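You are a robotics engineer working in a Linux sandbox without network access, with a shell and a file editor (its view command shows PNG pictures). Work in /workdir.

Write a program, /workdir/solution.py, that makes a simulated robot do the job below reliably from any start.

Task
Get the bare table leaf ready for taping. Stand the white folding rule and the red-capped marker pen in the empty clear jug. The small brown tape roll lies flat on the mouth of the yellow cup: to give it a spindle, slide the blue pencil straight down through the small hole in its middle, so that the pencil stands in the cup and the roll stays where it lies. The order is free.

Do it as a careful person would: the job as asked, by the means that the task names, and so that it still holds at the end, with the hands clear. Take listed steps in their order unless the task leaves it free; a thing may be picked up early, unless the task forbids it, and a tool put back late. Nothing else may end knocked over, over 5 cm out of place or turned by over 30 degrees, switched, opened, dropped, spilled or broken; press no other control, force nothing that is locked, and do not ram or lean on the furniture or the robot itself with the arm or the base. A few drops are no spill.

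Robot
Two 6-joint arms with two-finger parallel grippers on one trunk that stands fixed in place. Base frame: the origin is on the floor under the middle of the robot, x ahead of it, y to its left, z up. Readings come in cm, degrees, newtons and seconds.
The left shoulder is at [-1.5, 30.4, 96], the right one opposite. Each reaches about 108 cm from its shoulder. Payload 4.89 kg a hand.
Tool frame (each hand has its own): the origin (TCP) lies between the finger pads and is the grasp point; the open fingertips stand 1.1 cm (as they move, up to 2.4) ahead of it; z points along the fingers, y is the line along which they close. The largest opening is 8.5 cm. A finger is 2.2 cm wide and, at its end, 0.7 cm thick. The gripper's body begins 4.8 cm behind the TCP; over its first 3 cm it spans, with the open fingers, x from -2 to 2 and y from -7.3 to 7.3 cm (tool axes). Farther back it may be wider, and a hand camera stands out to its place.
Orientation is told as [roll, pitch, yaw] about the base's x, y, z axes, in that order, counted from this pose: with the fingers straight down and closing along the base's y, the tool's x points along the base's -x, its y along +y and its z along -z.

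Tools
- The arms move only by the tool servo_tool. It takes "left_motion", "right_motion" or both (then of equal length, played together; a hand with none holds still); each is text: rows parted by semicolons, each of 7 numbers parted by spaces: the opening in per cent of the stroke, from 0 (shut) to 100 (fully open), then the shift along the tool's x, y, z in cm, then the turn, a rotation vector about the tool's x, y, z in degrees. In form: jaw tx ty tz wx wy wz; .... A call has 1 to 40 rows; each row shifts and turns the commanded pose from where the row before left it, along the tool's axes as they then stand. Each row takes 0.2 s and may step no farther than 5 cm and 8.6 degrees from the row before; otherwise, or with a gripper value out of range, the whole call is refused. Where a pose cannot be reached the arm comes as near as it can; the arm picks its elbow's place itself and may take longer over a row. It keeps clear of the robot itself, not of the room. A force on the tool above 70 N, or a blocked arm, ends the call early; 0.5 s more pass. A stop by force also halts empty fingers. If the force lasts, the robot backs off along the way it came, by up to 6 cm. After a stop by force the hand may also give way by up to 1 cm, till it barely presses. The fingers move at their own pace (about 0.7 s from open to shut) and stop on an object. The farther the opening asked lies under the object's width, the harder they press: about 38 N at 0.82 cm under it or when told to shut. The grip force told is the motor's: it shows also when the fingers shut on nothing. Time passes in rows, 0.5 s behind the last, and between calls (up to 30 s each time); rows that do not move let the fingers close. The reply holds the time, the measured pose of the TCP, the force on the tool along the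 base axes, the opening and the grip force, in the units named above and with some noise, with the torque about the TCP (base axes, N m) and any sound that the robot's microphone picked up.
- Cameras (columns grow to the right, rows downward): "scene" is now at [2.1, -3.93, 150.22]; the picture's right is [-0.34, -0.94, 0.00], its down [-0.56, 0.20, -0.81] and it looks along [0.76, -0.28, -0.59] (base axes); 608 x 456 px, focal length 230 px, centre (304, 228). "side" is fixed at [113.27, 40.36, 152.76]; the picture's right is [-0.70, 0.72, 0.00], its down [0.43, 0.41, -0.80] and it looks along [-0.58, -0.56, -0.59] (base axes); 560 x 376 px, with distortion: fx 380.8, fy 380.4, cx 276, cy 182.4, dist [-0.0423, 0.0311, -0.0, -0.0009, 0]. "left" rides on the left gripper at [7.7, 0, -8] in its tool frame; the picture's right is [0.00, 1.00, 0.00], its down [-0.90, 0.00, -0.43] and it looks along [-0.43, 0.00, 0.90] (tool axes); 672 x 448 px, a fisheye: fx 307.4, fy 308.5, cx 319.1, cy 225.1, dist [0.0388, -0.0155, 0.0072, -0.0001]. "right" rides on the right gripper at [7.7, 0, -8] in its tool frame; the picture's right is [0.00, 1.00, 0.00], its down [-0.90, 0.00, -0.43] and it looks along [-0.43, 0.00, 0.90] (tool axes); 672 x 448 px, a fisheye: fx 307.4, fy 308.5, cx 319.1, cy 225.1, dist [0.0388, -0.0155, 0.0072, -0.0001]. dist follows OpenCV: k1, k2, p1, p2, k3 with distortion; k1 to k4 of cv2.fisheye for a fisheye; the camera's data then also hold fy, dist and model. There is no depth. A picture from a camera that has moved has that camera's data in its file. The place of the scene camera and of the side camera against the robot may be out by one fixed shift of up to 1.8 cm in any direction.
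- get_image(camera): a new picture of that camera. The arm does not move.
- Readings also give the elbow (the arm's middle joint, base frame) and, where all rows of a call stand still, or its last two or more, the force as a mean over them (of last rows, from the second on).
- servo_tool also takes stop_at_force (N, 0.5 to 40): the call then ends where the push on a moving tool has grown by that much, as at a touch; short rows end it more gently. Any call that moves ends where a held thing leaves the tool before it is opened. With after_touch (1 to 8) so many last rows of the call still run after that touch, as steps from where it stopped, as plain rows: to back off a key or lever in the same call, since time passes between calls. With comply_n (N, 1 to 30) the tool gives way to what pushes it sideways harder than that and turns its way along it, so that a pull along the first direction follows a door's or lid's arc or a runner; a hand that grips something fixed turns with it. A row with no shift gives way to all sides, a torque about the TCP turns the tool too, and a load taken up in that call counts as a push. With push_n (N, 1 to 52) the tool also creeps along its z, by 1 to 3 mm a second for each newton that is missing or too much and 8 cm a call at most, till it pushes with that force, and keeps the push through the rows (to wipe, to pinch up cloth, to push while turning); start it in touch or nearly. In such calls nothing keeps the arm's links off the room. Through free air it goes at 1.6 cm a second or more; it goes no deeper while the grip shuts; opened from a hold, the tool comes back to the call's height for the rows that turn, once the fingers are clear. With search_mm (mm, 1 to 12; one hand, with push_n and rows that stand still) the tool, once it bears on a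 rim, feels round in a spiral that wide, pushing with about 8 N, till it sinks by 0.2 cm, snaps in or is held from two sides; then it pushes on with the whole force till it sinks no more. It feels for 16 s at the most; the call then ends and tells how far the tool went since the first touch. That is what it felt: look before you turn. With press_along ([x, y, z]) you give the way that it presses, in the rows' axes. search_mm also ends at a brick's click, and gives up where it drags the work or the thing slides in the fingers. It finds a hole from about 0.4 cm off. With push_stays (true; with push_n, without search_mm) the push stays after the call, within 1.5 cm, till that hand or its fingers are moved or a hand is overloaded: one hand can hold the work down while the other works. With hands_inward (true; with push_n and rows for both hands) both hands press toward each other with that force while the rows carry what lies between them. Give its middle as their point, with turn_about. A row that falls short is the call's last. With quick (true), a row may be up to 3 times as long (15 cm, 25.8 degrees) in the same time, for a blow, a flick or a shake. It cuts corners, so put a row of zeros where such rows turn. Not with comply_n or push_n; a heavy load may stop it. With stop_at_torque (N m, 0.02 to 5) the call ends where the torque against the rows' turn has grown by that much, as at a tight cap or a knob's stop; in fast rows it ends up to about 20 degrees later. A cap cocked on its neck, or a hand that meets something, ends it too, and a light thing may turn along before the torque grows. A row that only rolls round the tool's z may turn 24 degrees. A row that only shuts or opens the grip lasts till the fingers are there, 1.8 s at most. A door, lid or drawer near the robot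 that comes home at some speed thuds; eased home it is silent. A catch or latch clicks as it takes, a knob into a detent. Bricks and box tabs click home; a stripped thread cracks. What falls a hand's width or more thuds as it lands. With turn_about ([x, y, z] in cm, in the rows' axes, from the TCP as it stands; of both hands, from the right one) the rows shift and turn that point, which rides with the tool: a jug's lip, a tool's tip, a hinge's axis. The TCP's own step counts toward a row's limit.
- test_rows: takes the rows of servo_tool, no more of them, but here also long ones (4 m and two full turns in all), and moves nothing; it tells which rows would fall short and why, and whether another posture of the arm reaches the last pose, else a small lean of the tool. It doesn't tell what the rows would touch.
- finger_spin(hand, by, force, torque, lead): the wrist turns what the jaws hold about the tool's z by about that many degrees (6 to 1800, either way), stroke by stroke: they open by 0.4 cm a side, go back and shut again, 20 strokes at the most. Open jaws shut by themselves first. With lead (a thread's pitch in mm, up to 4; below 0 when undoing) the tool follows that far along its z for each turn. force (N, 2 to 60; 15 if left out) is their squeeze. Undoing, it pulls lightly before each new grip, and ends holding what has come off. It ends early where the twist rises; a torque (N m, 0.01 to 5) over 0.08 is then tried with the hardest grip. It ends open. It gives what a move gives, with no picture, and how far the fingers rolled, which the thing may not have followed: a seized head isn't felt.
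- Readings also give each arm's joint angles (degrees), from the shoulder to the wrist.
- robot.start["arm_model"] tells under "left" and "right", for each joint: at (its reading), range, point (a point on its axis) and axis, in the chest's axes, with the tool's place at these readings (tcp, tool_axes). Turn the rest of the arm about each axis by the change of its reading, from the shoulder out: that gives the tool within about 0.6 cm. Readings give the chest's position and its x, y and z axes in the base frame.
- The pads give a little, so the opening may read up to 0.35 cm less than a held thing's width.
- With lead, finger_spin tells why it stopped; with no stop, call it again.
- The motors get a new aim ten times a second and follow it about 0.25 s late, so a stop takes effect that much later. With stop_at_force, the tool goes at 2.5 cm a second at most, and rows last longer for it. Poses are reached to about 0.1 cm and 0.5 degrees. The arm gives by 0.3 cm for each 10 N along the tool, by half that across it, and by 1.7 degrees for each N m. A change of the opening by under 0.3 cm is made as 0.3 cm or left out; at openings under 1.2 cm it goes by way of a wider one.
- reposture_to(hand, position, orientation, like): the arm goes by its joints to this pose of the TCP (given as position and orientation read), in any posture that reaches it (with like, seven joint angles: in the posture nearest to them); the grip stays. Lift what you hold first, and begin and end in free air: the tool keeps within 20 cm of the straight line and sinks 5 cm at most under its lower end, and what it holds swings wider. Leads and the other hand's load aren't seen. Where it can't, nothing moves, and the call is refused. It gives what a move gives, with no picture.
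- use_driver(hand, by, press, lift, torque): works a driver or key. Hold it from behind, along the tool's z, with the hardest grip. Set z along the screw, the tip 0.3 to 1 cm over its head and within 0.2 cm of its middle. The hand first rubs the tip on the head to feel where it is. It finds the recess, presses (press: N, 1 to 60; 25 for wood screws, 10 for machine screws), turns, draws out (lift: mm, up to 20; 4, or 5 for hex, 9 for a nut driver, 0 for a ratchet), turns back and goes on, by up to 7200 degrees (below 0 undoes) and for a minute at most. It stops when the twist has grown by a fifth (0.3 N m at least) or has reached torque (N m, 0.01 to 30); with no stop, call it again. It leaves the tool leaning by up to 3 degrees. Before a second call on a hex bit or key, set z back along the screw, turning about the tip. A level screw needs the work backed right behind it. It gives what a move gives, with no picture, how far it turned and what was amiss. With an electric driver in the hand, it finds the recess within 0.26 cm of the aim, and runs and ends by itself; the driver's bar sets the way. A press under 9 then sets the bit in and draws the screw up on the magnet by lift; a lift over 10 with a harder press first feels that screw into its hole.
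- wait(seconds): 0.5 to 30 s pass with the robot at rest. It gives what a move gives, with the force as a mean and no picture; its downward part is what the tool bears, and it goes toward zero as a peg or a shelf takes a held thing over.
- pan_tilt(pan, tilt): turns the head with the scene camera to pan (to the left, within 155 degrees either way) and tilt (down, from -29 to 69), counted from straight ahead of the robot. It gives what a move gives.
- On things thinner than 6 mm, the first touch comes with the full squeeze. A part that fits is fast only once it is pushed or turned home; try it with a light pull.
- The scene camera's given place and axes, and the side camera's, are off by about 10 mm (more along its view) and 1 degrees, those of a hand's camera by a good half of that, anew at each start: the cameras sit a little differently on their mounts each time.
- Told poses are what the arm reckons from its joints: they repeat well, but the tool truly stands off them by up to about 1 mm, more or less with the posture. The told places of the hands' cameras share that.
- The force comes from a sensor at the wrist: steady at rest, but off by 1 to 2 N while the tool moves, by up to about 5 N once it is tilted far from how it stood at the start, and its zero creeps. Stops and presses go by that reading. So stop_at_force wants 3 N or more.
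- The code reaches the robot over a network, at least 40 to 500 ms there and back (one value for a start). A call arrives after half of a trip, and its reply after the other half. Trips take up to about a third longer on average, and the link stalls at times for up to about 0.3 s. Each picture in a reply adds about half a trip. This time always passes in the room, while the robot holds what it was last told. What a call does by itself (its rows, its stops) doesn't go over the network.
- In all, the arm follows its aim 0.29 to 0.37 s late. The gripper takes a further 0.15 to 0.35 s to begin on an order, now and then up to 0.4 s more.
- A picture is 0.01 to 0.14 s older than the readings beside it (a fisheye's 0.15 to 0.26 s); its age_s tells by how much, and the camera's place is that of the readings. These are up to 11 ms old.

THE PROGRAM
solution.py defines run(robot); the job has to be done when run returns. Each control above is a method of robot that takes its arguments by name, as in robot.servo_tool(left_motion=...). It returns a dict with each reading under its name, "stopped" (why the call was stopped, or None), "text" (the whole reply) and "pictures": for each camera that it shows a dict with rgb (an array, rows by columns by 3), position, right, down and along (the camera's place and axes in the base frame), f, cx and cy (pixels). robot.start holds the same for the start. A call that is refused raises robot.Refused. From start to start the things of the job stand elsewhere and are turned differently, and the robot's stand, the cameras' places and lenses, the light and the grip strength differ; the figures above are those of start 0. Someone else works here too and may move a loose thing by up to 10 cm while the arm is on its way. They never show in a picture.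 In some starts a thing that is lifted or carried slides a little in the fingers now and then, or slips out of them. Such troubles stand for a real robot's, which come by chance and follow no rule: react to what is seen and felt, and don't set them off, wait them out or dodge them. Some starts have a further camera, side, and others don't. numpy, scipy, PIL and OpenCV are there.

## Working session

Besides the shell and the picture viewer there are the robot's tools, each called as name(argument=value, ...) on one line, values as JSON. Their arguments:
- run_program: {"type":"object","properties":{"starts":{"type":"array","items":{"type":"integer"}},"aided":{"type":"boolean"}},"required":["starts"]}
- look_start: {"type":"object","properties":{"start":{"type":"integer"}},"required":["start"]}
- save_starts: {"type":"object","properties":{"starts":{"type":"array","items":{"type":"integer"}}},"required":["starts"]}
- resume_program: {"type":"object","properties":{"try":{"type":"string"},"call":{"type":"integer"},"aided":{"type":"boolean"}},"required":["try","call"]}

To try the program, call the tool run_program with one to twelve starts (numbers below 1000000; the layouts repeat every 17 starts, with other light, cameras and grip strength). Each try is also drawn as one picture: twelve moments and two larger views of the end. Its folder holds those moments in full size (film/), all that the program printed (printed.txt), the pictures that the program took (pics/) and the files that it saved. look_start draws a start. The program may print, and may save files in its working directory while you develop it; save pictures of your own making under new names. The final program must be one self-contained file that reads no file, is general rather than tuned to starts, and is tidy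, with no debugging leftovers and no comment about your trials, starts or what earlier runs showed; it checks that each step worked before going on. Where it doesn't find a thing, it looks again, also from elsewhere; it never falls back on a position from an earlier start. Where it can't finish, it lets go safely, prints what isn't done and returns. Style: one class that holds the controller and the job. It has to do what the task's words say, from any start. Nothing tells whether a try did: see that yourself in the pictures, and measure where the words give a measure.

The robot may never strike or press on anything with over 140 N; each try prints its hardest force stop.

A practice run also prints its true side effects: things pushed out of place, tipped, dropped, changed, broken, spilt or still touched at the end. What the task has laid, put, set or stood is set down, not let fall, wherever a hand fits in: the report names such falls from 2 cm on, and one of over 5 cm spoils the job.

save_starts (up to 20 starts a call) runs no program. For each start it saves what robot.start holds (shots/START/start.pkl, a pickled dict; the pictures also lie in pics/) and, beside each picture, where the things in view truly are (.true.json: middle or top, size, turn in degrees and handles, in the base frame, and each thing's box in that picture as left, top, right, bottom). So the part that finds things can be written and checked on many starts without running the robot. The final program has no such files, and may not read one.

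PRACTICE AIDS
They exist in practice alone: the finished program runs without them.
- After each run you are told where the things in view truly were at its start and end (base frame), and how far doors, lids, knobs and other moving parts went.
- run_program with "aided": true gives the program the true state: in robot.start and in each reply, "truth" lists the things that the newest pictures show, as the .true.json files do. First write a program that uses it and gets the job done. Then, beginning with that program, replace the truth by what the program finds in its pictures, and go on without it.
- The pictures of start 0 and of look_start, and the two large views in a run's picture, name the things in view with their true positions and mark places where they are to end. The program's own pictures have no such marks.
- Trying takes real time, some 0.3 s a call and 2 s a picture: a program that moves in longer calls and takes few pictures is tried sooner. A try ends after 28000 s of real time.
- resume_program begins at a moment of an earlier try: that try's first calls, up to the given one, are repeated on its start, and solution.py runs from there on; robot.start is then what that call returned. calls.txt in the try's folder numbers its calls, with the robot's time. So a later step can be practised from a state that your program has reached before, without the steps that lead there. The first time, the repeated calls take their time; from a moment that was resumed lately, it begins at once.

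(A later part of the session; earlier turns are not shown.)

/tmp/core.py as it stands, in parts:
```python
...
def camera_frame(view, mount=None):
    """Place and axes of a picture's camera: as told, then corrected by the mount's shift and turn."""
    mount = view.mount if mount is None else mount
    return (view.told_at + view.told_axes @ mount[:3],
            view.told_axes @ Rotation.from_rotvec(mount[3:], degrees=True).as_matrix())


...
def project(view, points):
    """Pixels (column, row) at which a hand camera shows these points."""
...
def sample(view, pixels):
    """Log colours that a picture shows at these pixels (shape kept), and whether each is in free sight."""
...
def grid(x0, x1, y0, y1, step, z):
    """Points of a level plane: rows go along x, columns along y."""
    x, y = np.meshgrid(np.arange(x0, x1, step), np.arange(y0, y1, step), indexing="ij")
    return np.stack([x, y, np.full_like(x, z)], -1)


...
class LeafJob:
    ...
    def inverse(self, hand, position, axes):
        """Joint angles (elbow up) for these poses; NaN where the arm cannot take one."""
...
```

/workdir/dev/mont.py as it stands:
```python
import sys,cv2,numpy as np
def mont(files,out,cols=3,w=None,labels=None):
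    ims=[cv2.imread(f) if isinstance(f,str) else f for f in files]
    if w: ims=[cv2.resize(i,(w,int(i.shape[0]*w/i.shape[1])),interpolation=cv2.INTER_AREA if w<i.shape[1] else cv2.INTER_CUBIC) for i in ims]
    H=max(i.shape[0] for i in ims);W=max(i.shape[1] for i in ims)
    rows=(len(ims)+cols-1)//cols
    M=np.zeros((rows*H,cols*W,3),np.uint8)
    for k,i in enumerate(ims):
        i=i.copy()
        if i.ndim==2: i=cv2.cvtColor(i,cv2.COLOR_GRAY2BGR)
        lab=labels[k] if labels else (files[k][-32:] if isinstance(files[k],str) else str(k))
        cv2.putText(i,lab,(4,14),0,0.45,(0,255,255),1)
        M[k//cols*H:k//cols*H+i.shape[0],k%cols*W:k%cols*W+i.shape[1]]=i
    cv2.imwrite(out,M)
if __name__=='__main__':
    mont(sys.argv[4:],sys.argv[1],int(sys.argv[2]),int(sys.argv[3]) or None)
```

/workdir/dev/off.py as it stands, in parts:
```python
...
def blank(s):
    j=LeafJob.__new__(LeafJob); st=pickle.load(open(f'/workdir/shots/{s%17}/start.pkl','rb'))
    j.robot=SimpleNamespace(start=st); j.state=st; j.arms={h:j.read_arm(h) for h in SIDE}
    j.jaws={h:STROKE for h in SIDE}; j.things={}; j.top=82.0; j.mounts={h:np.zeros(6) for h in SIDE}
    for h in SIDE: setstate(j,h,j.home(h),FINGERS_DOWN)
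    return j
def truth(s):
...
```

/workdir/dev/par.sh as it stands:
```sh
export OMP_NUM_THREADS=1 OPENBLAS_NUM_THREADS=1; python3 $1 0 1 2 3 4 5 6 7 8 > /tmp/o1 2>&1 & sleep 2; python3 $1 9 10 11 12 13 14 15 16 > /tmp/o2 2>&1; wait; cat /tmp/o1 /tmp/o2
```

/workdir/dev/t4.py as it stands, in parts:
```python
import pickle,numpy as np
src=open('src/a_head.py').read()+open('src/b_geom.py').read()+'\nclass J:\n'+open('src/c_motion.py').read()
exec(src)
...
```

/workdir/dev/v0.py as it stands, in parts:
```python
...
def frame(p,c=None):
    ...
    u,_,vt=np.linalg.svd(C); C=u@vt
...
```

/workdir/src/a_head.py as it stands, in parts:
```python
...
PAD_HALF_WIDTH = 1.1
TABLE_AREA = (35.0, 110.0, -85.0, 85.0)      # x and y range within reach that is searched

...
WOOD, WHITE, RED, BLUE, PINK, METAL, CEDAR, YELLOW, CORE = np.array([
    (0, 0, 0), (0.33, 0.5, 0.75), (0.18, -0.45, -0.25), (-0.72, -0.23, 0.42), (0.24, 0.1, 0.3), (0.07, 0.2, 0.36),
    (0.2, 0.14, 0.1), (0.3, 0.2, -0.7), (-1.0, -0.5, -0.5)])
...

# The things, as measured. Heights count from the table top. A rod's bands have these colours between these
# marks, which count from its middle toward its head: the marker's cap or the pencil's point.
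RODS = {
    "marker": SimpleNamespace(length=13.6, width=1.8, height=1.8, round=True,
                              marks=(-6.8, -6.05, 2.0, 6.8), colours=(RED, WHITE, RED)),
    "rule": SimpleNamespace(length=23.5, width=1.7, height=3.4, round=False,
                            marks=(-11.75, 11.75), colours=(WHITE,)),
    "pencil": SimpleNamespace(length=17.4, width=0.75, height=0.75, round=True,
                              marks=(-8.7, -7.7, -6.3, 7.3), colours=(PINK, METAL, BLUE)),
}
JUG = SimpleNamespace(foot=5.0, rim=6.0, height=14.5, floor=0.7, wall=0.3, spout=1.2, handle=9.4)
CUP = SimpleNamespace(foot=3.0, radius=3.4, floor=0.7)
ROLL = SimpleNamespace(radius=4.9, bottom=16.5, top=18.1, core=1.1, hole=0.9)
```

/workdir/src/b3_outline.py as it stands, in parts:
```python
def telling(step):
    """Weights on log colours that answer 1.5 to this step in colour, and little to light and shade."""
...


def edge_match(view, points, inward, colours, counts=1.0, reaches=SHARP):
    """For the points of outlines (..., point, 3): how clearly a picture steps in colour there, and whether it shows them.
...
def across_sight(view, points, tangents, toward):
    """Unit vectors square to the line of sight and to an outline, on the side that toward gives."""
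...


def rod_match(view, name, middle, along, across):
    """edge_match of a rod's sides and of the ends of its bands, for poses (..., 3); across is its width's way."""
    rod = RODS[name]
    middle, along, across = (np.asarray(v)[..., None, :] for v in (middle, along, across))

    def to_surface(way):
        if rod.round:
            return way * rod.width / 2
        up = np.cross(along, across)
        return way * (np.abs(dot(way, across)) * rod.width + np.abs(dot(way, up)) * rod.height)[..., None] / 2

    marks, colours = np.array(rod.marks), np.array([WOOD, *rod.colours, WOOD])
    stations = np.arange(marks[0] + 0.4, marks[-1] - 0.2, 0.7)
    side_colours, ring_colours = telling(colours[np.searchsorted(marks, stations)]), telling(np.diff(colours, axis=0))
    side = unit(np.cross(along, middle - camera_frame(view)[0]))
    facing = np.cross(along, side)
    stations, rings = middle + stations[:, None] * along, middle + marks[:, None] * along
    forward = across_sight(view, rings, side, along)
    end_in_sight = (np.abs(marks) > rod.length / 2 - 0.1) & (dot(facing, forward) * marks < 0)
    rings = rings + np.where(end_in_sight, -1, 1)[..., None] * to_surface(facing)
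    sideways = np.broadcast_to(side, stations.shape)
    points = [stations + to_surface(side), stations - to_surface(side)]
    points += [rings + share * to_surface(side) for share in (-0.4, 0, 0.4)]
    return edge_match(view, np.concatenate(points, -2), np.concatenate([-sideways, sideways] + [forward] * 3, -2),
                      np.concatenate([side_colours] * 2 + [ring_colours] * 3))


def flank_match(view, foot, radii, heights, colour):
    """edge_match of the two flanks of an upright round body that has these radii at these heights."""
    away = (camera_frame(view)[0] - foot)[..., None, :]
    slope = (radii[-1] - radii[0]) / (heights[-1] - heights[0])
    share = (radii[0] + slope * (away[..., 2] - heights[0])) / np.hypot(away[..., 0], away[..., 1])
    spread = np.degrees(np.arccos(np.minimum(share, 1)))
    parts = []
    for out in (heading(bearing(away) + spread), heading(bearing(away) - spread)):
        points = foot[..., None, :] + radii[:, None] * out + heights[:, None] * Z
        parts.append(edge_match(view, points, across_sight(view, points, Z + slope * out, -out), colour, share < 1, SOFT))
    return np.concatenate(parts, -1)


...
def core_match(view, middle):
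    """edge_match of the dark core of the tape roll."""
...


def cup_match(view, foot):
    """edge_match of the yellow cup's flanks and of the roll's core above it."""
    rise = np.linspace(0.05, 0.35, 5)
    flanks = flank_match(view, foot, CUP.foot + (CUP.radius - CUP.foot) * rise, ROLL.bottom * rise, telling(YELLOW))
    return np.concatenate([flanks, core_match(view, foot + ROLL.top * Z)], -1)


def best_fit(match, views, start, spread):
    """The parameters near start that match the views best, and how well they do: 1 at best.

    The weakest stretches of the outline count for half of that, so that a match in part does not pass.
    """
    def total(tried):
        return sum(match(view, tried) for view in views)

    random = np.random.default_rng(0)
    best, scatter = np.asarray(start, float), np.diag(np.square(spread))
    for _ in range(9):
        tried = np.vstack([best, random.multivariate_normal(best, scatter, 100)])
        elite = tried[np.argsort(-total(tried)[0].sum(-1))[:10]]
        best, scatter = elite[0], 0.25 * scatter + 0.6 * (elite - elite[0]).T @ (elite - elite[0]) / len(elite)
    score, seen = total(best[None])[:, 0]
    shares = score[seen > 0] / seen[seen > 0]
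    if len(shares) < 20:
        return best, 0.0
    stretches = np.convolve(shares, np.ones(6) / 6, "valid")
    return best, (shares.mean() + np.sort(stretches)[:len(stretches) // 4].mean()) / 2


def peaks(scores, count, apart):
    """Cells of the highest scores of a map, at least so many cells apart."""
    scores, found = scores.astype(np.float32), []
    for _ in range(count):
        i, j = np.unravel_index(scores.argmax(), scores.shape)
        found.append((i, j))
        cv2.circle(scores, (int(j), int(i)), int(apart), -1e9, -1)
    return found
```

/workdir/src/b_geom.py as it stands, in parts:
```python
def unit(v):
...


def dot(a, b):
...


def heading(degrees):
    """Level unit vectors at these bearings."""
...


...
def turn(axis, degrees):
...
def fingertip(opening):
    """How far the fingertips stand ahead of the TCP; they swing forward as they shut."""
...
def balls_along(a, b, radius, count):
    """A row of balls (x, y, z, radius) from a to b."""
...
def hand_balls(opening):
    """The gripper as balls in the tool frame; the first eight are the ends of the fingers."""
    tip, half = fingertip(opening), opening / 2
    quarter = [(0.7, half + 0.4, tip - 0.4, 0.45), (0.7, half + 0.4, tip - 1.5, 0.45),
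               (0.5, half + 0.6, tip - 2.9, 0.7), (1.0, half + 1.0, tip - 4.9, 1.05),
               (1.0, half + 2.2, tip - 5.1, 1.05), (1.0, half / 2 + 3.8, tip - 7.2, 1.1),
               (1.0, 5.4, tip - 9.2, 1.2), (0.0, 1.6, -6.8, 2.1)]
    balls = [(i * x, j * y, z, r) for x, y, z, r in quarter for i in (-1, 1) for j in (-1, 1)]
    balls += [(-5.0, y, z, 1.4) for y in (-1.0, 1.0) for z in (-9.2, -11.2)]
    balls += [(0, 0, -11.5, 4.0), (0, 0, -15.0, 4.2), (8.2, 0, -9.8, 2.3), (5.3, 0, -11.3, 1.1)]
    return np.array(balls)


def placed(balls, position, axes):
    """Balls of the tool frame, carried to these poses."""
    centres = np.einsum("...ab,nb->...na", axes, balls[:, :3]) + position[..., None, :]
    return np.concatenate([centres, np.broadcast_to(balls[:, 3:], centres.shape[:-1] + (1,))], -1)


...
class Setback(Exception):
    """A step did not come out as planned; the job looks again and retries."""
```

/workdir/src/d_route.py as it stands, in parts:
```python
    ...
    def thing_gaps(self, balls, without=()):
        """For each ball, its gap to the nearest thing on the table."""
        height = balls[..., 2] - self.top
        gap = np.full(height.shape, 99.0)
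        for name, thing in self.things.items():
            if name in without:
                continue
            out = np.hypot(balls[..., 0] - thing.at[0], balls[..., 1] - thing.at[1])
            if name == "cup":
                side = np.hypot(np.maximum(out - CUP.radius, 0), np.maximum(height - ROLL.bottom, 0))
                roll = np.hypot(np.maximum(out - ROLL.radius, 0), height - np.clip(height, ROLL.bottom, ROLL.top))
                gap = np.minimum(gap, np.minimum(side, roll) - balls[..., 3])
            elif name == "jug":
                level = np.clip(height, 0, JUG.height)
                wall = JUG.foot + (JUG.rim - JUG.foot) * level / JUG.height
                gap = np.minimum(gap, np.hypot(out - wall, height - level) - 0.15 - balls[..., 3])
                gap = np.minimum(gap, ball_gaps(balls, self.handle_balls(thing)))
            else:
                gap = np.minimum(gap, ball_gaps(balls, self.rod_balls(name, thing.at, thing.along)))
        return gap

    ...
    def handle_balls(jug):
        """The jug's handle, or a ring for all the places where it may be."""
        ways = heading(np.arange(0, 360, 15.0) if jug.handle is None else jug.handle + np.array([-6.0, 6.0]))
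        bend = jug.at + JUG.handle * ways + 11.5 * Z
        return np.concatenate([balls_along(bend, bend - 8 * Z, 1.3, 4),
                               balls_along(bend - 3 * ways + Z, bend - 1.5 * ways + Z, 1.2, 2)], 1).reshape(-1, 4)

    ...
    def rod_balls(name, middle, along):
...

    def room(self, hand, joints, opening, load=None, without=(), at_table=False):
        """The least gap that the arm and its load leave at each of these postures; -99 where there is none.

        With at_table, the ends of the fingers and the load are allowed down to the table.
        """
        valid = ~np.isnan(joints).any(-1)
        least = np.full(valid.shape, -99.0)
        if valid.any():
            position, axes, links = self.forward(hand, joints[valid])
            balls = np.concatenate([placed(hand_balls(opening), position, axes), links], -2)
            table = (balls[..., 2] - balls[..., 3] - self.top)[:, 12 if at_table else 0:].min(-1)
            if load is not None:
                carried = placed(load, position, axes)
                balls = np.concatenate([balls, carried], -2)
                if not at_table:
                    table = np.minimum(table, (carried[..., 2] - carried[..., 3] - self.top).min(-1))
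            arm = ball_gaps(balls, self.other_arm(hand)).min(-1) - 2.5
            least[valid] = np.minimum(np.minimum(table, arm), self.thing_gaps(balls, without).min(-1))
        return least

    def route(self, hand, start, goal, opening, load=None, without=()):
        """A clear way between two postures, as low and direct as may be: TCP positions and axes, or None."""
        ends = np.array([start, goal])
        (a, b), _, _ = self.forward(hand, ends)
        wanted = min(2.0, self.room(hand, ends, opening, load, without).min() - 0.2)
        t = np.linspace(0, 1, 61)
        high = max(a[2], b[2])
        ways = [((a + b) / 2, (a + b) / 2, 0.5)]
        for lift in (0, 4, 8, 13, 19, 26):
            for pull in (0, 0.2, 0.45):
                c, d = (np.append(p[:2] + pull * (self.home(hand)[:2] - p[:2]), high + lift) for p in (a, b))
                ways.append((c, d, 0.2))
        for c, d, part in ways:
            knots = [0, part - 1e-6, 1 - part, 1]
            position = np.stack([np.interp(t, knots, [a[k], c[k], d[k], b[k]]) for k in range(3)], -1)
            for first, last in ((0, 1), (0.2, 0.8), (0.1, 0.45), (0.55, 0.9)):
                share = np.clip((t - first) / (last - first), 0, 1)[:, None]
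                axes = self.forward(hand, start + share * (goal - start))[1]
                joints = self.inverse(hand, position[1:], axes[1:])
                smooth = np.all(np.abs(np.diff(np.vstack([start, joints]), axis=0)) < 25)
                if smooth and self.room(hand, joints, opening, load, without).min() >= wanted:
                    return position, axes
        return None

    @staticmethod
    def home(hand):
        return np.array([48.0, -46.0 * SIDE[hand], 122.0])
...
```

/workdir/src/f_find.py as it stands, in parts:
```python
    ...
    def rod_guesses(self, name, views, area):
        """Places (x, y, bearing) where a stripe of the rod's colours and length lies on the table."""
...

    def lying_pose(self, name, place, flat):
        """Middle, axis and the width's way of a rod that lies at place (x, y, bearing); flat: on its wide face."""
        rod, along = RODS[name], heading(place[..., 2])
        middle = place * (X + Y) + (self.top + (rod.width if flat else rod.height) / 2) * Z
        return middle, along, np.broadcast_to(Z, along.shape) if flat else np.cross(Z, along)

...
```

```bash
cd /workdir; python3 - <<'E'
p='src/a_head.py'; s=open(p).read()
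old=s[s.index('# The things, as measured'):s.index('JUG = ')]
new='''# The things, as measured. Heights count from the table top. A rod's bands have these colours between these
# marks, which count from its middle toward its head: the marker's cap or the pencil's point. It is gripped
# overhang from an end, with the pads' lowest corner hover above the table and the fingers leaning by a tilt.
RODS = {
    "pencil": SimpleNamespace(length=17.4, width=0.75, height=0.75, round=True,
                              marks=(-8.7, -7.7, -6.3, 7.3), colours=(PINK, METAL, BLUE),
                              overhang=1.2, hover=0.08, tilts=(54, 50, 46)),
    "marker": SimpleNamespace(length=13.6, width=1.8, height=1.8, round=True,
                              marks=(-6.8, -6.05, 2.0, 6.8), colours=(RED, WHITE, RED),
                              overhang=1.7, hover=0.2, tilts=(50, 45, 54, 40)),
    "rule": SimpleNamespace(length=23.5, width=1.7, height=3.4, round=False,
                            marks=(-11.75, 11.75), colours=(WHITE,),
                            overhang=4.0, hover=0.4, tilts=(50, 54, 45, 40)),
}
LEAST_MATCH = {"pencil": 0.4, "marker": 0.45, "rule": 0.6, "jug": 0.17, "cup": 0.3}
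'''
s=s.replace(old,new); open(p,'w').write(s)

p='src/b_geom.py'; s=open(p).read()
s=s.replace('''def placed(balls''','''def rod_balls(name, rod):
    """A rod as balls; one that is higher than wide takes two rows."""
    shape = RODS[name]
    radius = shape.width / 2 * (1.0 if shape.round else 1.12)
    half, up = rod.along * (shape.length - shape.width) / 2, np.cross(rod.along, rod.across)
    rows = [rod.at] if shape.round else [rod.at + k * up * (shape.height - shape.width) / 2 for k in (-1, 1)]
    return np.concatenate([balls_along(middle - half, middle + half, radius, 15) for middle in rows], -2)


def rod_pose(at, along, across):
    """A rod's middle, the way to its head and the way of its width."""
    return SimpleNamespace(at=at, along=along, across=across)


def in_tool(rod, position, axes):
    return rod_pose((rod.at - position) @ axes, rod.along @ axes, rod.across @ axes)


def in_base(rod, position, axes):
    return rod_pose(position + rod.at @ axes.T, rod.along @ axes.T, rod.across @ axes.T)


def placed(balls''').replace("the first eight are the ends of the fingers","the first twelve are the pads")
open(p,'w').write(s)

p='src/b3_outline.py'; s=open(p).read()
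old=s[s.index('def rod_match'):s.index('def flank_match')]
new='''def rod_match(view, name, rod):
    """edge_match of a rod's two sides and of the ends of its bands, for any number of poses."""
    shape = RODS[name]
    middle, along, across = (v[..., None, :] for v in (rod.at, rod.along, rod.across))
    sight = middle - camera_frame(view)[0]
    side = unit(np.cross(along, sight))
    facing = np.cross(along, side)

    def outermost(way):
        if shape.round:
            return way * shape.width / 2
        return sum(v * size / 2 * np.sign(dot(way, v))[..., None]
                   for v, size in ((across, shape.width), (np.cross(along, across), shape.height)))

    marks, colours = np.array(shape.marks), np.array([WOOD, *shape.colours, WOOD])
    stations = np.arange(marks[0] + 0.4, marks[-1] - 0.2, 0.7)
    side_colours, ring_colours = telling(colours[np.searchsorted(marks, stations)]), telling(np.diff(colours, axis=0))
    stations, rings = middle + stations[:, None] * along, middle + marks[:, None] * along
    forward = across_sight(view, rings, side, along)
    end_in_sight = (np.abs(marks) > shape.length / 2 - 0.1) & (dot(facing, forward) * marks < 0)
    rings = rings + np.where(end_in_sight, -1, 1)[..., None] * facing * dot(facing, outermost(facing))[..., None]
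    closer = facing * shape.width / 2 / np.abs(dot(sight, facing))[..., None]
    sideways = np.broadcast_to(side, stations.shape)
    points = [stations + outermost(closer + side), stations + outermost(closer - side)]
    points += [rings + share * shape.width * side for share in (-0.2, 0, 0.2)]
    return edge_match(view, np.concatenate(points, -2), np.concatenate([-sideways, sideways] + [forward] * 3, -2),
                      np.concatenate([side_colours] * 2 + [ring_colours] * 3))


'''
s=s.replace(old,new)
s=s.replace("""    return np.concatenate([flanks, core_match(view, foot + ROLL.top * Z)], -1)""","""    below_roll = unit(camera_frame(view)[0] - foot)[..., 2:] > 0.92
    return np.concatenate([flanks * ~below_roll, core_match(view, foot + ROLL.top * Z)], -1)""")
old=s[s.index('def best_fit'):s.index('def peaks')]
new='''def quality(match, views, parameters):
    """How well one set of parameters matches the views: 1 at best, None where too little of the outline shows.

    The weakest stretches of the outline count for half, so that a match in part does not pass.
    """
    score, seen = sum(match(view, np.array([parameters], float)) for view in views)[:, 0]
    shares = score[seen > 0] / seen[seen > 0]
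    if len(shares) < 20:
        return None
    stretches = np.convolve(shares, np.ones(6) / 6, "valid")
    return (shares.mean() + np.sort(stretches)[:len(stretches) // 4].mean()) / 2


def best_fit(match, views, start, spread, tries=100):
    """The parameters near start that match the views best, and the quality of that match."""
    random = np.random.default_rng(0)
    best, scatter = np.asarray(start, float), np.diag(np.square(spread))
    for _ in range(3 + 2 * len(best)):
        tried = np.vstack([best, random.multivariate_normal(best, scatter, tries)])
        elite = tried[np.argsort(-sum(match(view, tried)[0].sum(-1) for view in views))[:tries // 10]]
        best, scatter = elite[0], 0.25 * scatter + 0.6 * (elite - elite[0]).T @ (elite - elite[0]) / len(elite)
    return best, quality(match, views, best) or 0.0


'''
s=s.replace(old,new); open(p,'w').write(s)

p='src/d_route.py'; s=open(p).read()
s=s.replace("""                wall = JUG.foot + (JUG.rim - JUG.foot) * level / JUG.height
                gap = np.minimum(gap, np.hypot(out - wall, height - level) - 0.15 - balls[..., 3])""","""                wall = JUG.foot + (JUG.rim - JUG.foot) * level / JUG.height - JUG.wall / 2
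                gap = np.minimum(gap, np.hypot(out - wall, height - level) - JUG.wall / 2 - balls[..., 3])""")
s=s.replace("self.rod_balls(name, thing.at, thing.along)","rod_balls(name, thing)")
old=s[s.index('        """The jug\'s handle, or'):s.index('    def room(')]
new='''        """The jug's handle and spout."""
        out, sides = heading(jug.handle), 0.6 * heading(jug.handle + np.array([-90, 90]))
        bend = jug.at + sides + JUG.handle * out + 12.5 * Z
        rows = [balls_along(bend, bend - 9 * Z, 1.0, 7), balls_along(bend + 0.8 * Z, bend + 0.8 * Z - 2.4 * out, 1.0, 3)]
        return np.vstack([*np.concatenate(rows, 1), [*jug.at + (JUG.height - 0.8) * Z - (JUG.rim + 0.6) * out, 0.8]])

'''
s=s.replace(old,new); open(p,'w').write(s)

p='src/f_find.py'; s=open(p).read()
old=s[s.index('    def lying_pose'):]
new='''    def lying(self, name, place, flat=False):
        """A rod that lies at place (x, y, bearing); flat: on its wide face."""
        shape, along = RODS[name], heading(place[..., 2])
        return rod_pose(place * (X + Y) + (self.top + (shape.width if flat else shape.height) / 2) * Z,
                        along, np.broadcast_to(Z, along.shape) if flat else np.cross(Z, along))

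    @staticmethod
    def nearest(views, point):
        """The few views that show a point from closest by."""
        showing = [view for view in views if sample(view, project(view, point))[1]]
        return sorted(showing or views, key=lambda view: np.linalg.norm(view.told_at - point))[:5]

    def find_lying(self, name, views, area):
        """The best match for a rod that lies on the table, and its quality."""
        fits = []
        for guess in self.rod_guesses(name, views, area):
            for flat, swing in ((False, 0), (False, 180) if RODS[name].round else (True, 0)):
                place, grade = best_fit(lambda view, p: rod_match(view, name, self.lying(name, p, flat)),
                                        self.nearest(views, np.append(guess[:2], self.top)),
                                        np.add(guess, (0, 0, swing)), (0.6, 0.6, 2.0))
                fits.append((self.lying(name, place, flat), grade))
        return max(fits, key=lambda fit: fit[1])

    def find_vessel(self, name, views, area):
        """The best match for the jug or the cup, and its quality."""
        match, step = jug_match if name == "jug" else cup_match, 0.5
        plane = grid(*area, step, self.top)
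        scores = np.zeros(plane.shape[:2])
        for view in views:
            near = np.linalg.norm((plane - view.told_at)[..., :2], axis=-1) < (26 if len(views) > 5 else 60)
            if near.any():
                scores[near] += match(view, plane[near])[0].sum(-1)
        place, grade = max((best_fit(lambda view, p: match(view, p @ [X, Y] + self.top * Z), self.nearest(views, plane[cell]),
                                     plane[cell][:2], (0.4, 0.4)) for cell in peaks(scores, 4, 2 / step)), key=lambda fit: fit[1])
        vessel = SimpleNamespace(at=np.append(place, self.top))
        if name == "jug":
            views, bearings = self.nearest(views, vessel.at), np.arange(0, 360, 4.0)
            scores = sum(match(view, np.tile(vessel.at, (len(bearings), 1)), bearings)[0].sum(-1) for view in views)
            place, grade = best_fit(lambda view, p: match(view, p * (X + Y) + self.top * Z, p[:, 2]), views,
                                    [*place, bearings[scores.argmax()]], (0.2, 0.2, 3))
            vessel.at[:2], vessel.handle = place[:2], place[2]
        return vessel, grade

    def find(self, name, views, area=TABLE_AREA):
        """Look for a thing on the table in these views, and note its place if it is there."""
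        thing, grade = (self.find_lying if name in RODS else self.find_vessel)(name, views, area)
        if grade >= LEAST_MATCH[name]:
            self.things[name] = thing
        return grade >= LEAST_MATCH[name]
'''
s=s.replace(old,new); open(p,'w').write(s)
E
cat > src/g_plan.py <<'E'

    # ------------------------------------------------------------------ planning

    @staticmethod
    def thickness(name, rod):
        """What the fingers span when they take a lying rod."""
        return RODS[name].height if np.abs(rod.across[..., 2]).max() > 0.7 else RODS[name].width

    def grasp_pose(self, name, rod, end, tilt):
        """The tool's pose that takes a lying rod by its tail (end -1) or head (1), or with no tilt by its middle."""
        shape, way = RODS[name], -end * rod.along
        cos, sin = np.cos(np.radians(tilt)), np.sin(np.radians(tilt))
        x, z = cos * way + sin * Z, sin * way - cos * Z
        corner = rod.at * (X + Y) + way * (shape.overhang - shape.length / 2 if tilt else -PAD_HALF_WIDTH)
        position = corner + (self.top + shape.hover) * Z + PAD_HALF_WIDTH * x - fingertip(self.thickness(name, rod)) * z
        return position, np.stack([x, np.cross(z, x), z], -1)

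    def rate(self, hand, positions, axes, opening, least, ample, **options):
        """Marks (0 to 1.5) for ways (option, step) by the room and the joint travel that they leave; -9 below least."""
        joints = self.inverse(hand, positions, np.broadcast_to(axes[..., None, :, :], positions.shape + (3,)))
        joints[np.isnan(joints).any((-1, -2)) | np.any(np.abs(np.diff(joints, axis=-2)) > 60, (-1, -2))] = np.nan
        room = self.room(hand, joints, opening, at_table=True, **options).min(-1)
        limits = self.arms[hand].limits
        spare = np.nan_to_num(np.minimum(joints - limits[:, 0], limits[:, 1] - joints).min((-1, -2)))
        return np.where(room >= least, np.minimum(room / ample, 1) + np.minimum(spare / 40, 0.5), -9.0)

    def rate_grasp(self, hand, name, rod, end, tilt):
        position, axes = self.grasp_pose(name, rod, end, tilt)
        return self.rate(hand, position[..., None, :] + np.linspace(0, HOVER, 4)[:, None] * Z, axes,
                         self.thickness(name, rod) + JAW_PLAY, 0.5, 1.6, without=(name,))

    @staticmethod
    def free_end(name, hold):
        """The far end of a held rod and the way to it, in the tool frame."""
        way = hold.along * np.sign(dot(hold.at, hold.along))
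        return hold.at + way * RODS[name].length / 2, way

    def stand_options(self, hand, name, hold):
        """Ways to stand a held rod in its vessel, best first.

        Each has the tool's axes and its places: aside, where the camera shows the vessel; above the mouth; down.
        """
        shape = RODS[name]
        if name == "pencil":
            leans = [(0, 0, 0)]
        else:
            sides = (150, 180, 210) if shape.round else (90, 180, 270)
            leans = [(side, lean, out) for side in sides for lean in (5, 10, 15) for out in (3.8, 3.2)]
        side, lean, out, spin = np.array([(*lean, spin) for lean in leans for spin in range(0, 360, 15)], float).T
        tip, way = self.free_end(name, hold)
        back, toward = unit(np.cross(way, Y)) * -1, heading(spin + side)
        upright = np.stack([np.broadcast_to(-Z, toward.shape), heading(spin), heading(spin - 90)], -1)
        axes = turn(np.cross(Z, toward), lean) @ upright @ np.array([way, back, np.cross(way, back)])
        if name == "pencil":
            corner = np.array([PAD_HALF_WIDTH, 0, fingertip(shape.width)])
            foot = self.things["cup"].at + (ROLL.top + ROLL_GAP - max(dot(tip - corner, way), 0)) * Z
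            mouth, spared = ROLL.top + 1.2, ("cup", name)
        else:
            rise = np.minimum(shape.length * np.cos(np.radians(lean)), JUG.height - JUG.floor)
            foot = self.things["jug"].at + JUG.floor * Z + toward * (out - rise * np.tan(np.radians(lean)))[:, None]
            mouth, spared = JUG.height + 2.5, (name,)
        down = foot - axes @ tip
        above = down + (self.top + mouth - foot[..., 2:]) * Z
        aside = above + 11 * heading(spin) + 2 * Z
        options = dict(opening=self.thickness_held(name, hold) + 1.4, load=rod_balls(name, hold))
        entry = self.rate(hand, np.stack([down, (down + above) / 2, above], 1), axes, least=0.25, ample=1.0, without=spared, **options)
        approach = self.rate(hand, np.stack([above + Z, (above + aside) / 2, aside], 1), axes, least=0.8, ample=2.0, without=(name,), **options)
        marks = np.minimum(entry, approach) + 0.2 * (out - 3.8 * (out > 0)) - 0.01 * np.abs(lean - 10 * (out > 0))
        marks -= 0.15 * (not shape.round) * (np.abs(dot(axes @ hold.across, toward)) < 0.7)
        return [SimpleNamespace(mark=marks[k], axes=axes[k], aside=aside[k], above=above[k], down=down[k])
                for k in np.argsort(-marks) if marks[k] > -1]

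    @staticmethod
    def thickness_held(name, hold):
        return RODS[name].width if abs(hold.across[1]) > 0.7 else RODS[name].height

    def grips(self, name, rod):
        """Each hand, end and tilt with which the rod could be stood in its vessel, and a mark for that."""
        grips = []
        for hand in SIDE:
            for rank, tilt in enumerate(RODS[name].tilts):
                stands = self.stand_options(hand, name, in_tool(rod, *self.grasp_pose(name, rod, -1, tilt)))
                if stands:
                    mark = stands[min(4, len(stands) - 1)].mark - 0.3 * (len(stands) < 5) - 0.1 * rank
                    grips += [(hand, end, tilt, mark) for end in ((-1,) if name == "pencil" else (-1, 1))]
        return grips

    def choose_grasp(self, name):
        """The best hand, end and tilt for a lying rod, and where it has to be laid first, if anywhere."""
        rod = self.things[name]
        grips = self.grips(name, rod)
        marks = [self.rate_grasp(hand, name, rod, end, tilt) + mark for hand, end, tilt, mark in grips]
        if marks and max(marks) > 0:
            return *grips[np.argmax(marks)][:3], None
        vessels = [self.things[vessel].at for vessel in ("jug", "cup")]
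        goals = np.array([rod.at + unit(at - rod.at) * far for at in vessels + [np.mean(vessels, 0)]
                          for far in np.arange(0, np.linalg.norm(at - rod.at), 6.0)])
        places = np.array([(*goal[:2], angle) for goal in goals for angle in range(0, 360, 30)])
        laid = self.lying(name, places, self.thickness(name, rod) > RODS[name].width)
        after = np.max([self.rate_grasp(hand, name, laid, end, tilt) + mark for hand, end, tilt, mark in grips]
                       + [np.full(len(places), -9.0)], 0)
        after -= 0.02 * np.linalg.norm(laid.at - rod.at, axis=-1) + 0.001 * np.degrees(np.arccos(np.clip(laid.along @ rod.along, -1, 1)))
        after[self.thing_gaps(rod_balls(name, laid), (name,)).min(-1) < 2.5] = -99.0
        moves = [(hand, end, after + np.minimum(self.rate_grasp(hand, name, rod, end, 0), self.rate_grasp(hand, name, laid, end, 0)))
                 for hand in SIDE for end in (-1, 1)]
        hand, end, marks = max(moves, key=lambda move: move[2].max())
        if marks.max() < -2:
            raise Setback(f"no hand can take the {name} where it lies")
        best = marks.argmax()
        return hand, end, 0, rod_pose(laid.at[best], laid.along[best], laid.across[best])
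E
python3 - <<'E'
p='/workdir/src/a_head.py'; s=open(p).read()
s=s.replace("TABLE_AREA =","JAW_PLAY = 2.6                               # by which the jaws stand wider than what they go for\nHOVER = 7.5                                  # height of the last look above a grasp\nROLL_GAP = 0.3                               # left between the fingers and the tape roll\nTABLE_AREA =",1)
open(p,'w').write(s)
E
cd dev; cat > t11.py <<'E'
from off import *
for s in map(int,sys.argv[1:]) if len(sys.argv)>1 else range(17):
    j=blank(s); T=truth(s)
    for n in RODS: T[n].across=np.cross(Z,T[n].along)
    j.things=T; out='%2d '%s
    for n in RODS:
        t0=time.time()
        try: h,e,t,laid=j.choose_grasp(n)
        except Setback as err: out+='| %s FAIL'%n; continue
        r=T[n]
        if laid is not None:
            out+='| %s RELAY %s %.0fcm %.0fdeg'%(n[0],h[0],np.linalg.norm(laid.at-r.at),np.degrees(np.arccos(np.clip(laid.along@r.along,-1,1))))
            r=T[n]=laid; h,e,t,laid=j.choose_grasp(n)
        p,R=j.grasp_pose(n,r,e,t); hold=in_tool(r,p,R); st=j.stand_options(h,n,hold)
        ok=[j.route(h,j.inverse(h,p+HOVER*Z,R),j.inverse(h,o.aside,o.axes),2,rod_balls(n,hold),(n,)) is not None for o in st[:3]]
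        ok0=j.route(h,j.joints(h),j.inverse(h,p+HOVER*Z,R),5) is not None
        out+='| %s %s e%d t%d g%.2f s%.2f n%d %s %s %.1fs'%(n[0],h[0],e,t,j.rate_grasp(h,n,r,e,t),st[0].mark,len(st),int(ok0),''.join(str(int(k)) for k in ok),time.time()-t0)
        if n=='pencil': del T[n]
        else: T[n]=in_base(hold,st[0].down,st[0].axes)
    print(out,flush=True)
E
bash par.sh t11.py
```

```text
 0 | p l e-1 t54 g1.50 s1.50 n7 1 111 0.1s| m r e-1 t50 g1.50 s1.49 n82 1 111 0.5s| r r e-1 t50 g1.20 s1.39 n46 1 111 0.4s
 1 | p RELAY l 0cm 54deg| p l e-1 t54 g1.50 s1.50 n16 1 111 0.3s| m r e1 t50 g1.50 s1.49 n84 1 111 0.6s| r r e1 t50 g1.50 s1.39 n46 1 111 0.6s
 2 | p l e-1 t54 g1.49 s1.50 n15 1 111 0.1s| m l e-1 t50 g1.32 s1.49 n44 1 111 0.7s| r r e1 t50 g1.50 s1.39 n62 1 111 0.8s
 3 | p RELAY l 0cm 58deg| p l e-1 t54 g1.50 s1.50 n10 1 111 0.2s| m r e1 t50 g1.50 s1.49 n66 1 111 0.5s| r r e-1 t50 g1.50 s1.39 n42 1 111 0.5s
 4 | p l e-1 t54 g1.50 s1.50 n15 1 111 0.1s| m r e1 t50 g1.50 s1.49 n96 1 111 0.6s| r r e1 t50 g1.50 s1.39 n52 1 111 0.6s
 5 | p l e-1 t54 g1.50 s1.50 n17 1 111 0.1s| m RELAY l 0cm 57deg| m l e1 t50 g1.50 s1.49 n58 1 111 1.2s| r r e-1 t50 g1.50 s1.39 n37 1 111 0.5s
 6 | p RELAY l 0cm 116deg| p l e-1 t54 g1.50 s1.50 n14 1 111 0.3s| m RELAY l 6cm 65deg| m r e1 t50 g1.50 s1.49 n81 1 111 1.4s| r r e1 t50 g1.50 s1.39 n48 1 111 0.7s
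 7 | p RELAY l 0cm 59deg| p l e-1 t54 g1.50 s1.50 n10 1 111 0.3s| m r e1 t45 g1.30 s1.49 n84 1 111 0.5s| r r e-1 t40 g1.49 s1.39 n50 1 111 0.5s
 8 | p l e-1 t54 g1.50 s1.50 n14 1 111 0.1s| m r e1 t50 g1.50 s1.49 n97 1 111 0.7s| r r e-1 t50 g1.50 s1.39 n51 1 111 0.6s
 9 | p l e-1 t54 g1.10 s1.50 n13 1 111 0.1s| m r e-1 t50 g1.50 s1.49 n72 1 111 0.7s| r r e1 t50 g1.44 s1.39 n43 1 111 0.7s
10 | p l e-1 t46 g1.50 s1.50 n6 1 111 0.0s| m r e-1 t50 g1.13 s1.49 n83 1 000 0.8s| r r e-1 t50 g1.50 s1.39 n46 1 111 0.4s
11 | p r e-1 t50 g1.50 s1.50 n12 1 111 0.1s| m r e-1 t50 g1.50 s1.49 n78 1 111 0.4s| r r e-1 t50 g1.50 s1.39 n47 1 111 0.5s
12 | p l e-1 t54 g1.50 s1.50 n15 0 000 0.2s| m RELAY l 0cm 24deg| m r e1 t50 g1.50 s1.49 n78 1 111 1.1s| r r e-1 t50 g1.50 s1.39 n46 1 111 0.5s
13 | p RELAY l 0cm 20deg| p l e-1 t54 g1.50 s1.50 n12 1 111 0.5s| m r e-1 t50 g1.50 s1.49 n105 1 111 0.6s| r r e-1 t50 g1.50 s1.39 n54 1 111 0.5s
14 | p l e-1 t54 g1.50 s1.50 n13 1 111 0.1s| m r e-1 t50 g1.50 s1.49 n72 1 111 0.4s| r r e-1 t50 g1.50 s1.39 n43 1 111 0.4s
15 | p RELAY l 0cm 82deg| p l e-1 t54 g1.50 s1.50 n10 1 111 0.2s| m r e-1 t50 g1.50 s1.49 n75 1 111 0.5s| r r e-1 t50 g1.50 s1.39 n44 1 111 0.5s
16 | p l e-1 t50 g1.31 s1.50 n10 1 111 0.1s| m l e-1 t50 g1.50 s1.49 n66 1 111 0.5s| r l e1 t50 g1.50 s1.39 n40 1 111 0.4s
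```

```bash
cd /workdir/dev; cat > t12.py <<'E'
from off import *
for s,n in ((10,'marker'),(12,'pencil')):
    j=blank(s); T=truth(s)
    for k in RODS: T[k].across=np.cross(Z,T[k].along)
    j.things=T; h,e,t,laid=j.choose_grasp(n); r=T[n]
    p,R=j.grasp_pose(n,r,e,t); hold=in_tool(r,p,R); st=j.stand_options(h,n,hold)
    print(s,h,'home',j.joints(h),'hover',p,j.inverse(h,p+HOVER*Z,R),'jug',T['jug'].at,'cup',T['cup'].at)
    for o in st[:3]: print('  aside',o.aside,j.inverse(h,o.aside,o.axes))
    print([int(j.route(h,j.inverse(h,p+HOVER*Z,R),j.inverse(h,o.aside,o.axes),2,rod_balls(n,hold),(n,)) is not None) for o in st[:20]])
print(j.arms['left'])
E
python3 t12.py
```

```text
10 right home [-23.94 -11.21  88.68  77.47  90.   -23.94] hover [69.44 -9.32 84.61] [  21.45   33.3   109.78  191.42  104.78 -167.21] jug [ 77.55 -34.94  82.  ] cup [ 80.  -16.4  82. ]
  aside [ 77.55 -43.92 114.16] [ -21.67   32.89   49.04   69.9    62.31 -114.64]
  aside [ 75.23 -43.61 114.16] [-22.83  23.46  65.22  84.18  60.31 -99.02]
  aside [ 75.23 -26.27 114.16] [ 11.75  29.84  57.36  89.08 119.95  86.24]
[0, 0, 0, 0, 0, 0, 0, 0, 0, 0, 0, 0, 0, 0, 0, 0, 0, 0, 0, 0]
12 left home [-23.98 -11.2   88.64  77.44  90.   -23.98] hover [68.05 45.23 84.41] [ -6.91  54.03  46.39  49.85 112.25 -17.29] jug [ 76.51 -16.86  82.  ] cup [64.1 34.2 82. ]
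  aside [ 64.1   47.21 120.83] [ -31.14   16.24   63.27   58.91   59.8  -126.76]
  aside [ 60.73  46.77 120.83] [ -34.23    5.34   78.16   70.04   56.29 -113.32]
  aside [ 67.47  46.77 120.83] [ -27.28   27.86   45.48   47.28   64.22 -138.34]
[0, 0, 0, 0, 0, 0, 0, 0, 0, 0, 0, 0, 0, 0, 0]
namespace(base=array([ 6.  , 41.99, 96.  ]), upper=np.float64(42.495485058368246), fore=np.float64(39.1941244896987), offset=np.float64(-13.405040000000005), neck=np.float64(10.003540509002573), tool=np.float64(24.207002678743475), limits=array([[-167.5,  167.5],
       [ -92.5,  109.5],
       [  20. ,  161.5],
       [ -63.5,  270.5],
       [  18. ,  162. ],
       [-172.5,  172.5]]))
```

```bash
cd /workdir; python3 - <<'E'
p='src/d_route.py'; s=open(p).read()
old=s[s.index('    def route('):s.index('    @staticmethod\n    def home')]
new='''    def route(self, hand, start, goal, opening, load=None, without=()):
        """A clear way between two postures, as low and direct as may be: TCP positions and axes, or None."""
        ends = np.array([start, goal])
        (a, b), _, _ = self.forward(hand, ends)
        at_ends = self.room(hand, ends, opening, load, without).min() - 0.2
        ways = [((a + b) / 2, (a + b) / 2, 0.5)]
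        for lift in (0, 4, 8, 13, 19, 26):
            for pull in (0, 0.2, 0.45):
                c, d = (np.append(p[:2] + pull * (self.home(hand)[:2] - p[:2]), max(a[2], b[2]) + lift) for p in (a, b))
                ways.append((c, d, 0.2))
        t, best, best_room = np.linspace(0, 1, 61), None, min(0.9, at_ends)
        for c, d, part in ways:
            position = np.stack([np.interp(t, [0, part - 1e-6, 1 - part, 1], column) for column in zip(a, c, d, b)], -1)
            for first, last in ((0, 1), (0.2, 0.8), (0.1, 0.45), (0.55, 0.9)):
                share = np.clip((t - first) / (last - first), 0, 1)[:, None]
                axes = self.forward(hand, start + share * (goal - start))[1]
                joints = self.inverse(hand, position[1:], axes[1:])
                if np.all(np.abs(np.diff(np.vstack([start, joints]), axis=0)) < 25):
                    room = self.room(hand, joints, opening, load, without).min()
                    if room >= min(2.5, at_ends):
                        return position, axes
                    if room > best_room + 0.1:
                        best, best_room = (position, axes), room
        return best

'''
s=s.replace(old,new); open(p,'w').write(s)
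p='src/g_plan.py'; s=open(p).read()
s=s.replace("np.linspace(0, HOVER, 4)[:, None] * Z, axes,","np.arange(0, 18, 2.5)[:, None] * Z, axes,")
open(p,'w').write(s)
E
cd dev; bash par.sh t11.py
```

```text
 0 | p l e-1 t54 g1.50 s1.50 n7 1 111 0.1s| m r e-1 t50 g1.50 s1.49 n82 1 111 0.4s| r r e-1 t50 g1.20 s1.39 n46 1 111 0.4s
 1 | p RELAY l 0cm 54deg| p l e-1 t54 g1.50 s1.50 n16 1 111 0.6s| m r e1 t50 g1.50 s1.49 n84 1 111 0.5s| r r e1 t50 g1.50 s1.39 n46 1 111 0.5s
 2 | p l e-1 t54 g1.49 s1.50 n15 1 111 0.1s| m RELAY r 0cm 25deg| m r e1 t50 g1.50 s1.49 n130 1 111 1.9s| r r e1 t50 g1.50 s1.39 n60 1 111 0.7s
 3 | p RELAY l 0cm 58deg| p l e-1 t54 g1.50 s1.50 n10 1 111 0.4s| m r e1 t50 g1.50 s1.49 n66 1 111 0.5s| r r e-1 t50 g1.50 s1.39 n42 1 111 0.4s
 4 | p l e-1 t54 g1.50 s1.50 n15 1 111 0.1s| m r e1 t50 g1.50 s1.49 n96 1 111 0.5s| r r e-1 t50 g1.33 s1.39 n52 1 111 0.5s
 5 | p l e-1 t54 g1.50 s1.50 n17 1 111 0.1s| m RELAY l 0cm 57deg| m l e1 t50 g1.50 s1.49 n58 1 111 1.1s| r r e-1 t50 g1.50 s1.39 n37 1 111 0.4s
 6 | p RELAY l 0cm 116deg| p l e-1 t54 g1.50 s1.50 n14 1 111 0.6s| m RELAY l 6cm 65deg| m r e1 t50 g1.50 s1.49 n81 1 111 1.5s| r r e1 t50 g1.50 s1.39 n48 1 111 0.6s
 7 | p RELAY l 0cm 59deg| p l e-1 t54 g1.50 s1.50 n10 1 111 0.5s| m r e-1 t50 g1.12 s1.49 n92 1 111 0.4s| r r e1 t50 g1.12 s1.39 n50 1 111 0.4s
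 8 | p l e-1 t54 g1.29 s1.50 n14 1 111 0.1s| m r e1 t50 g1.50 s1.49 n97 1 111 0.6s| r r e-1 t50 g1.50 s1.39 n51 1 111 0.5s
 9 | p l e-1 t54 g1.10 s1.50 n13 1 111 0.1s| m r e-1 t50 g1.49 s1.49 n72 1 111 0.7s| r r e1 t50 g1.44 s1.39 n43 1 111 0.6s
10 | p l e-1 t46 g1.50 s1.50 n6 1 111 0.0s| m r e-1 t50 g1.13 s1.49 n83 1 111 0.8s| r r e-1 t50 g1.50 s1.39 n46 1 111 0.4s
11 | p r e-1 t50 g1.29 s1.50 n12 1 111 0.1s| m r e-1 t50 g1.50 s1.49 n78 1 111 0.4s| r r e-1 t50 g1.50 s1.39 n47 1 111 0.4s
12 | p l e-1 t54 g1.36 s1.50 n15 0 111 0.2s| m RELAY l 0cm 36deg| m r e-1 t50 g1.50 s1.49 n78 1 111 1.2s| r r e-1 t50 g1.50 s1.39 n46 1 111 0.4s
13 | p RELAY l 0cm 20deg| p l e-1 t54 g1.50 s1.50 n12 1 111 0.9s| m r e-1 t50 g1.50 s1.49 n105 1 111 0.5s| r r e-1 t50 g1.50 s1.39 n54 1 111 0.5s
14 | p l e-1 t54 g1.50 s1.50 n13 1 111 0.1s| m r e-1 t50 g1.50 s1.49 n72 1 111 0.4s| r r e-1 t50 g1.50 s1.39 n43 1 111 0.4s
15 | p RELAY l 0cm 82deg| p l e-1 t54 g1.43 s1.50 n10 1 111 0.4s| m r e-1 t50 g1.50 s1.49 n75 1 111 0.5s| r r e-1 t50 g1.50 s1.39 n44 1 111 0.4s
16 | p l e-1 t50 g1.03 s1.50 n10 1 111 0.1s| m r e-1 t50 g1.50 s1.49 n51 1 111 0.4s| r l e1 t50 g1.50 s1.39 n41 1 111 0.4s
```

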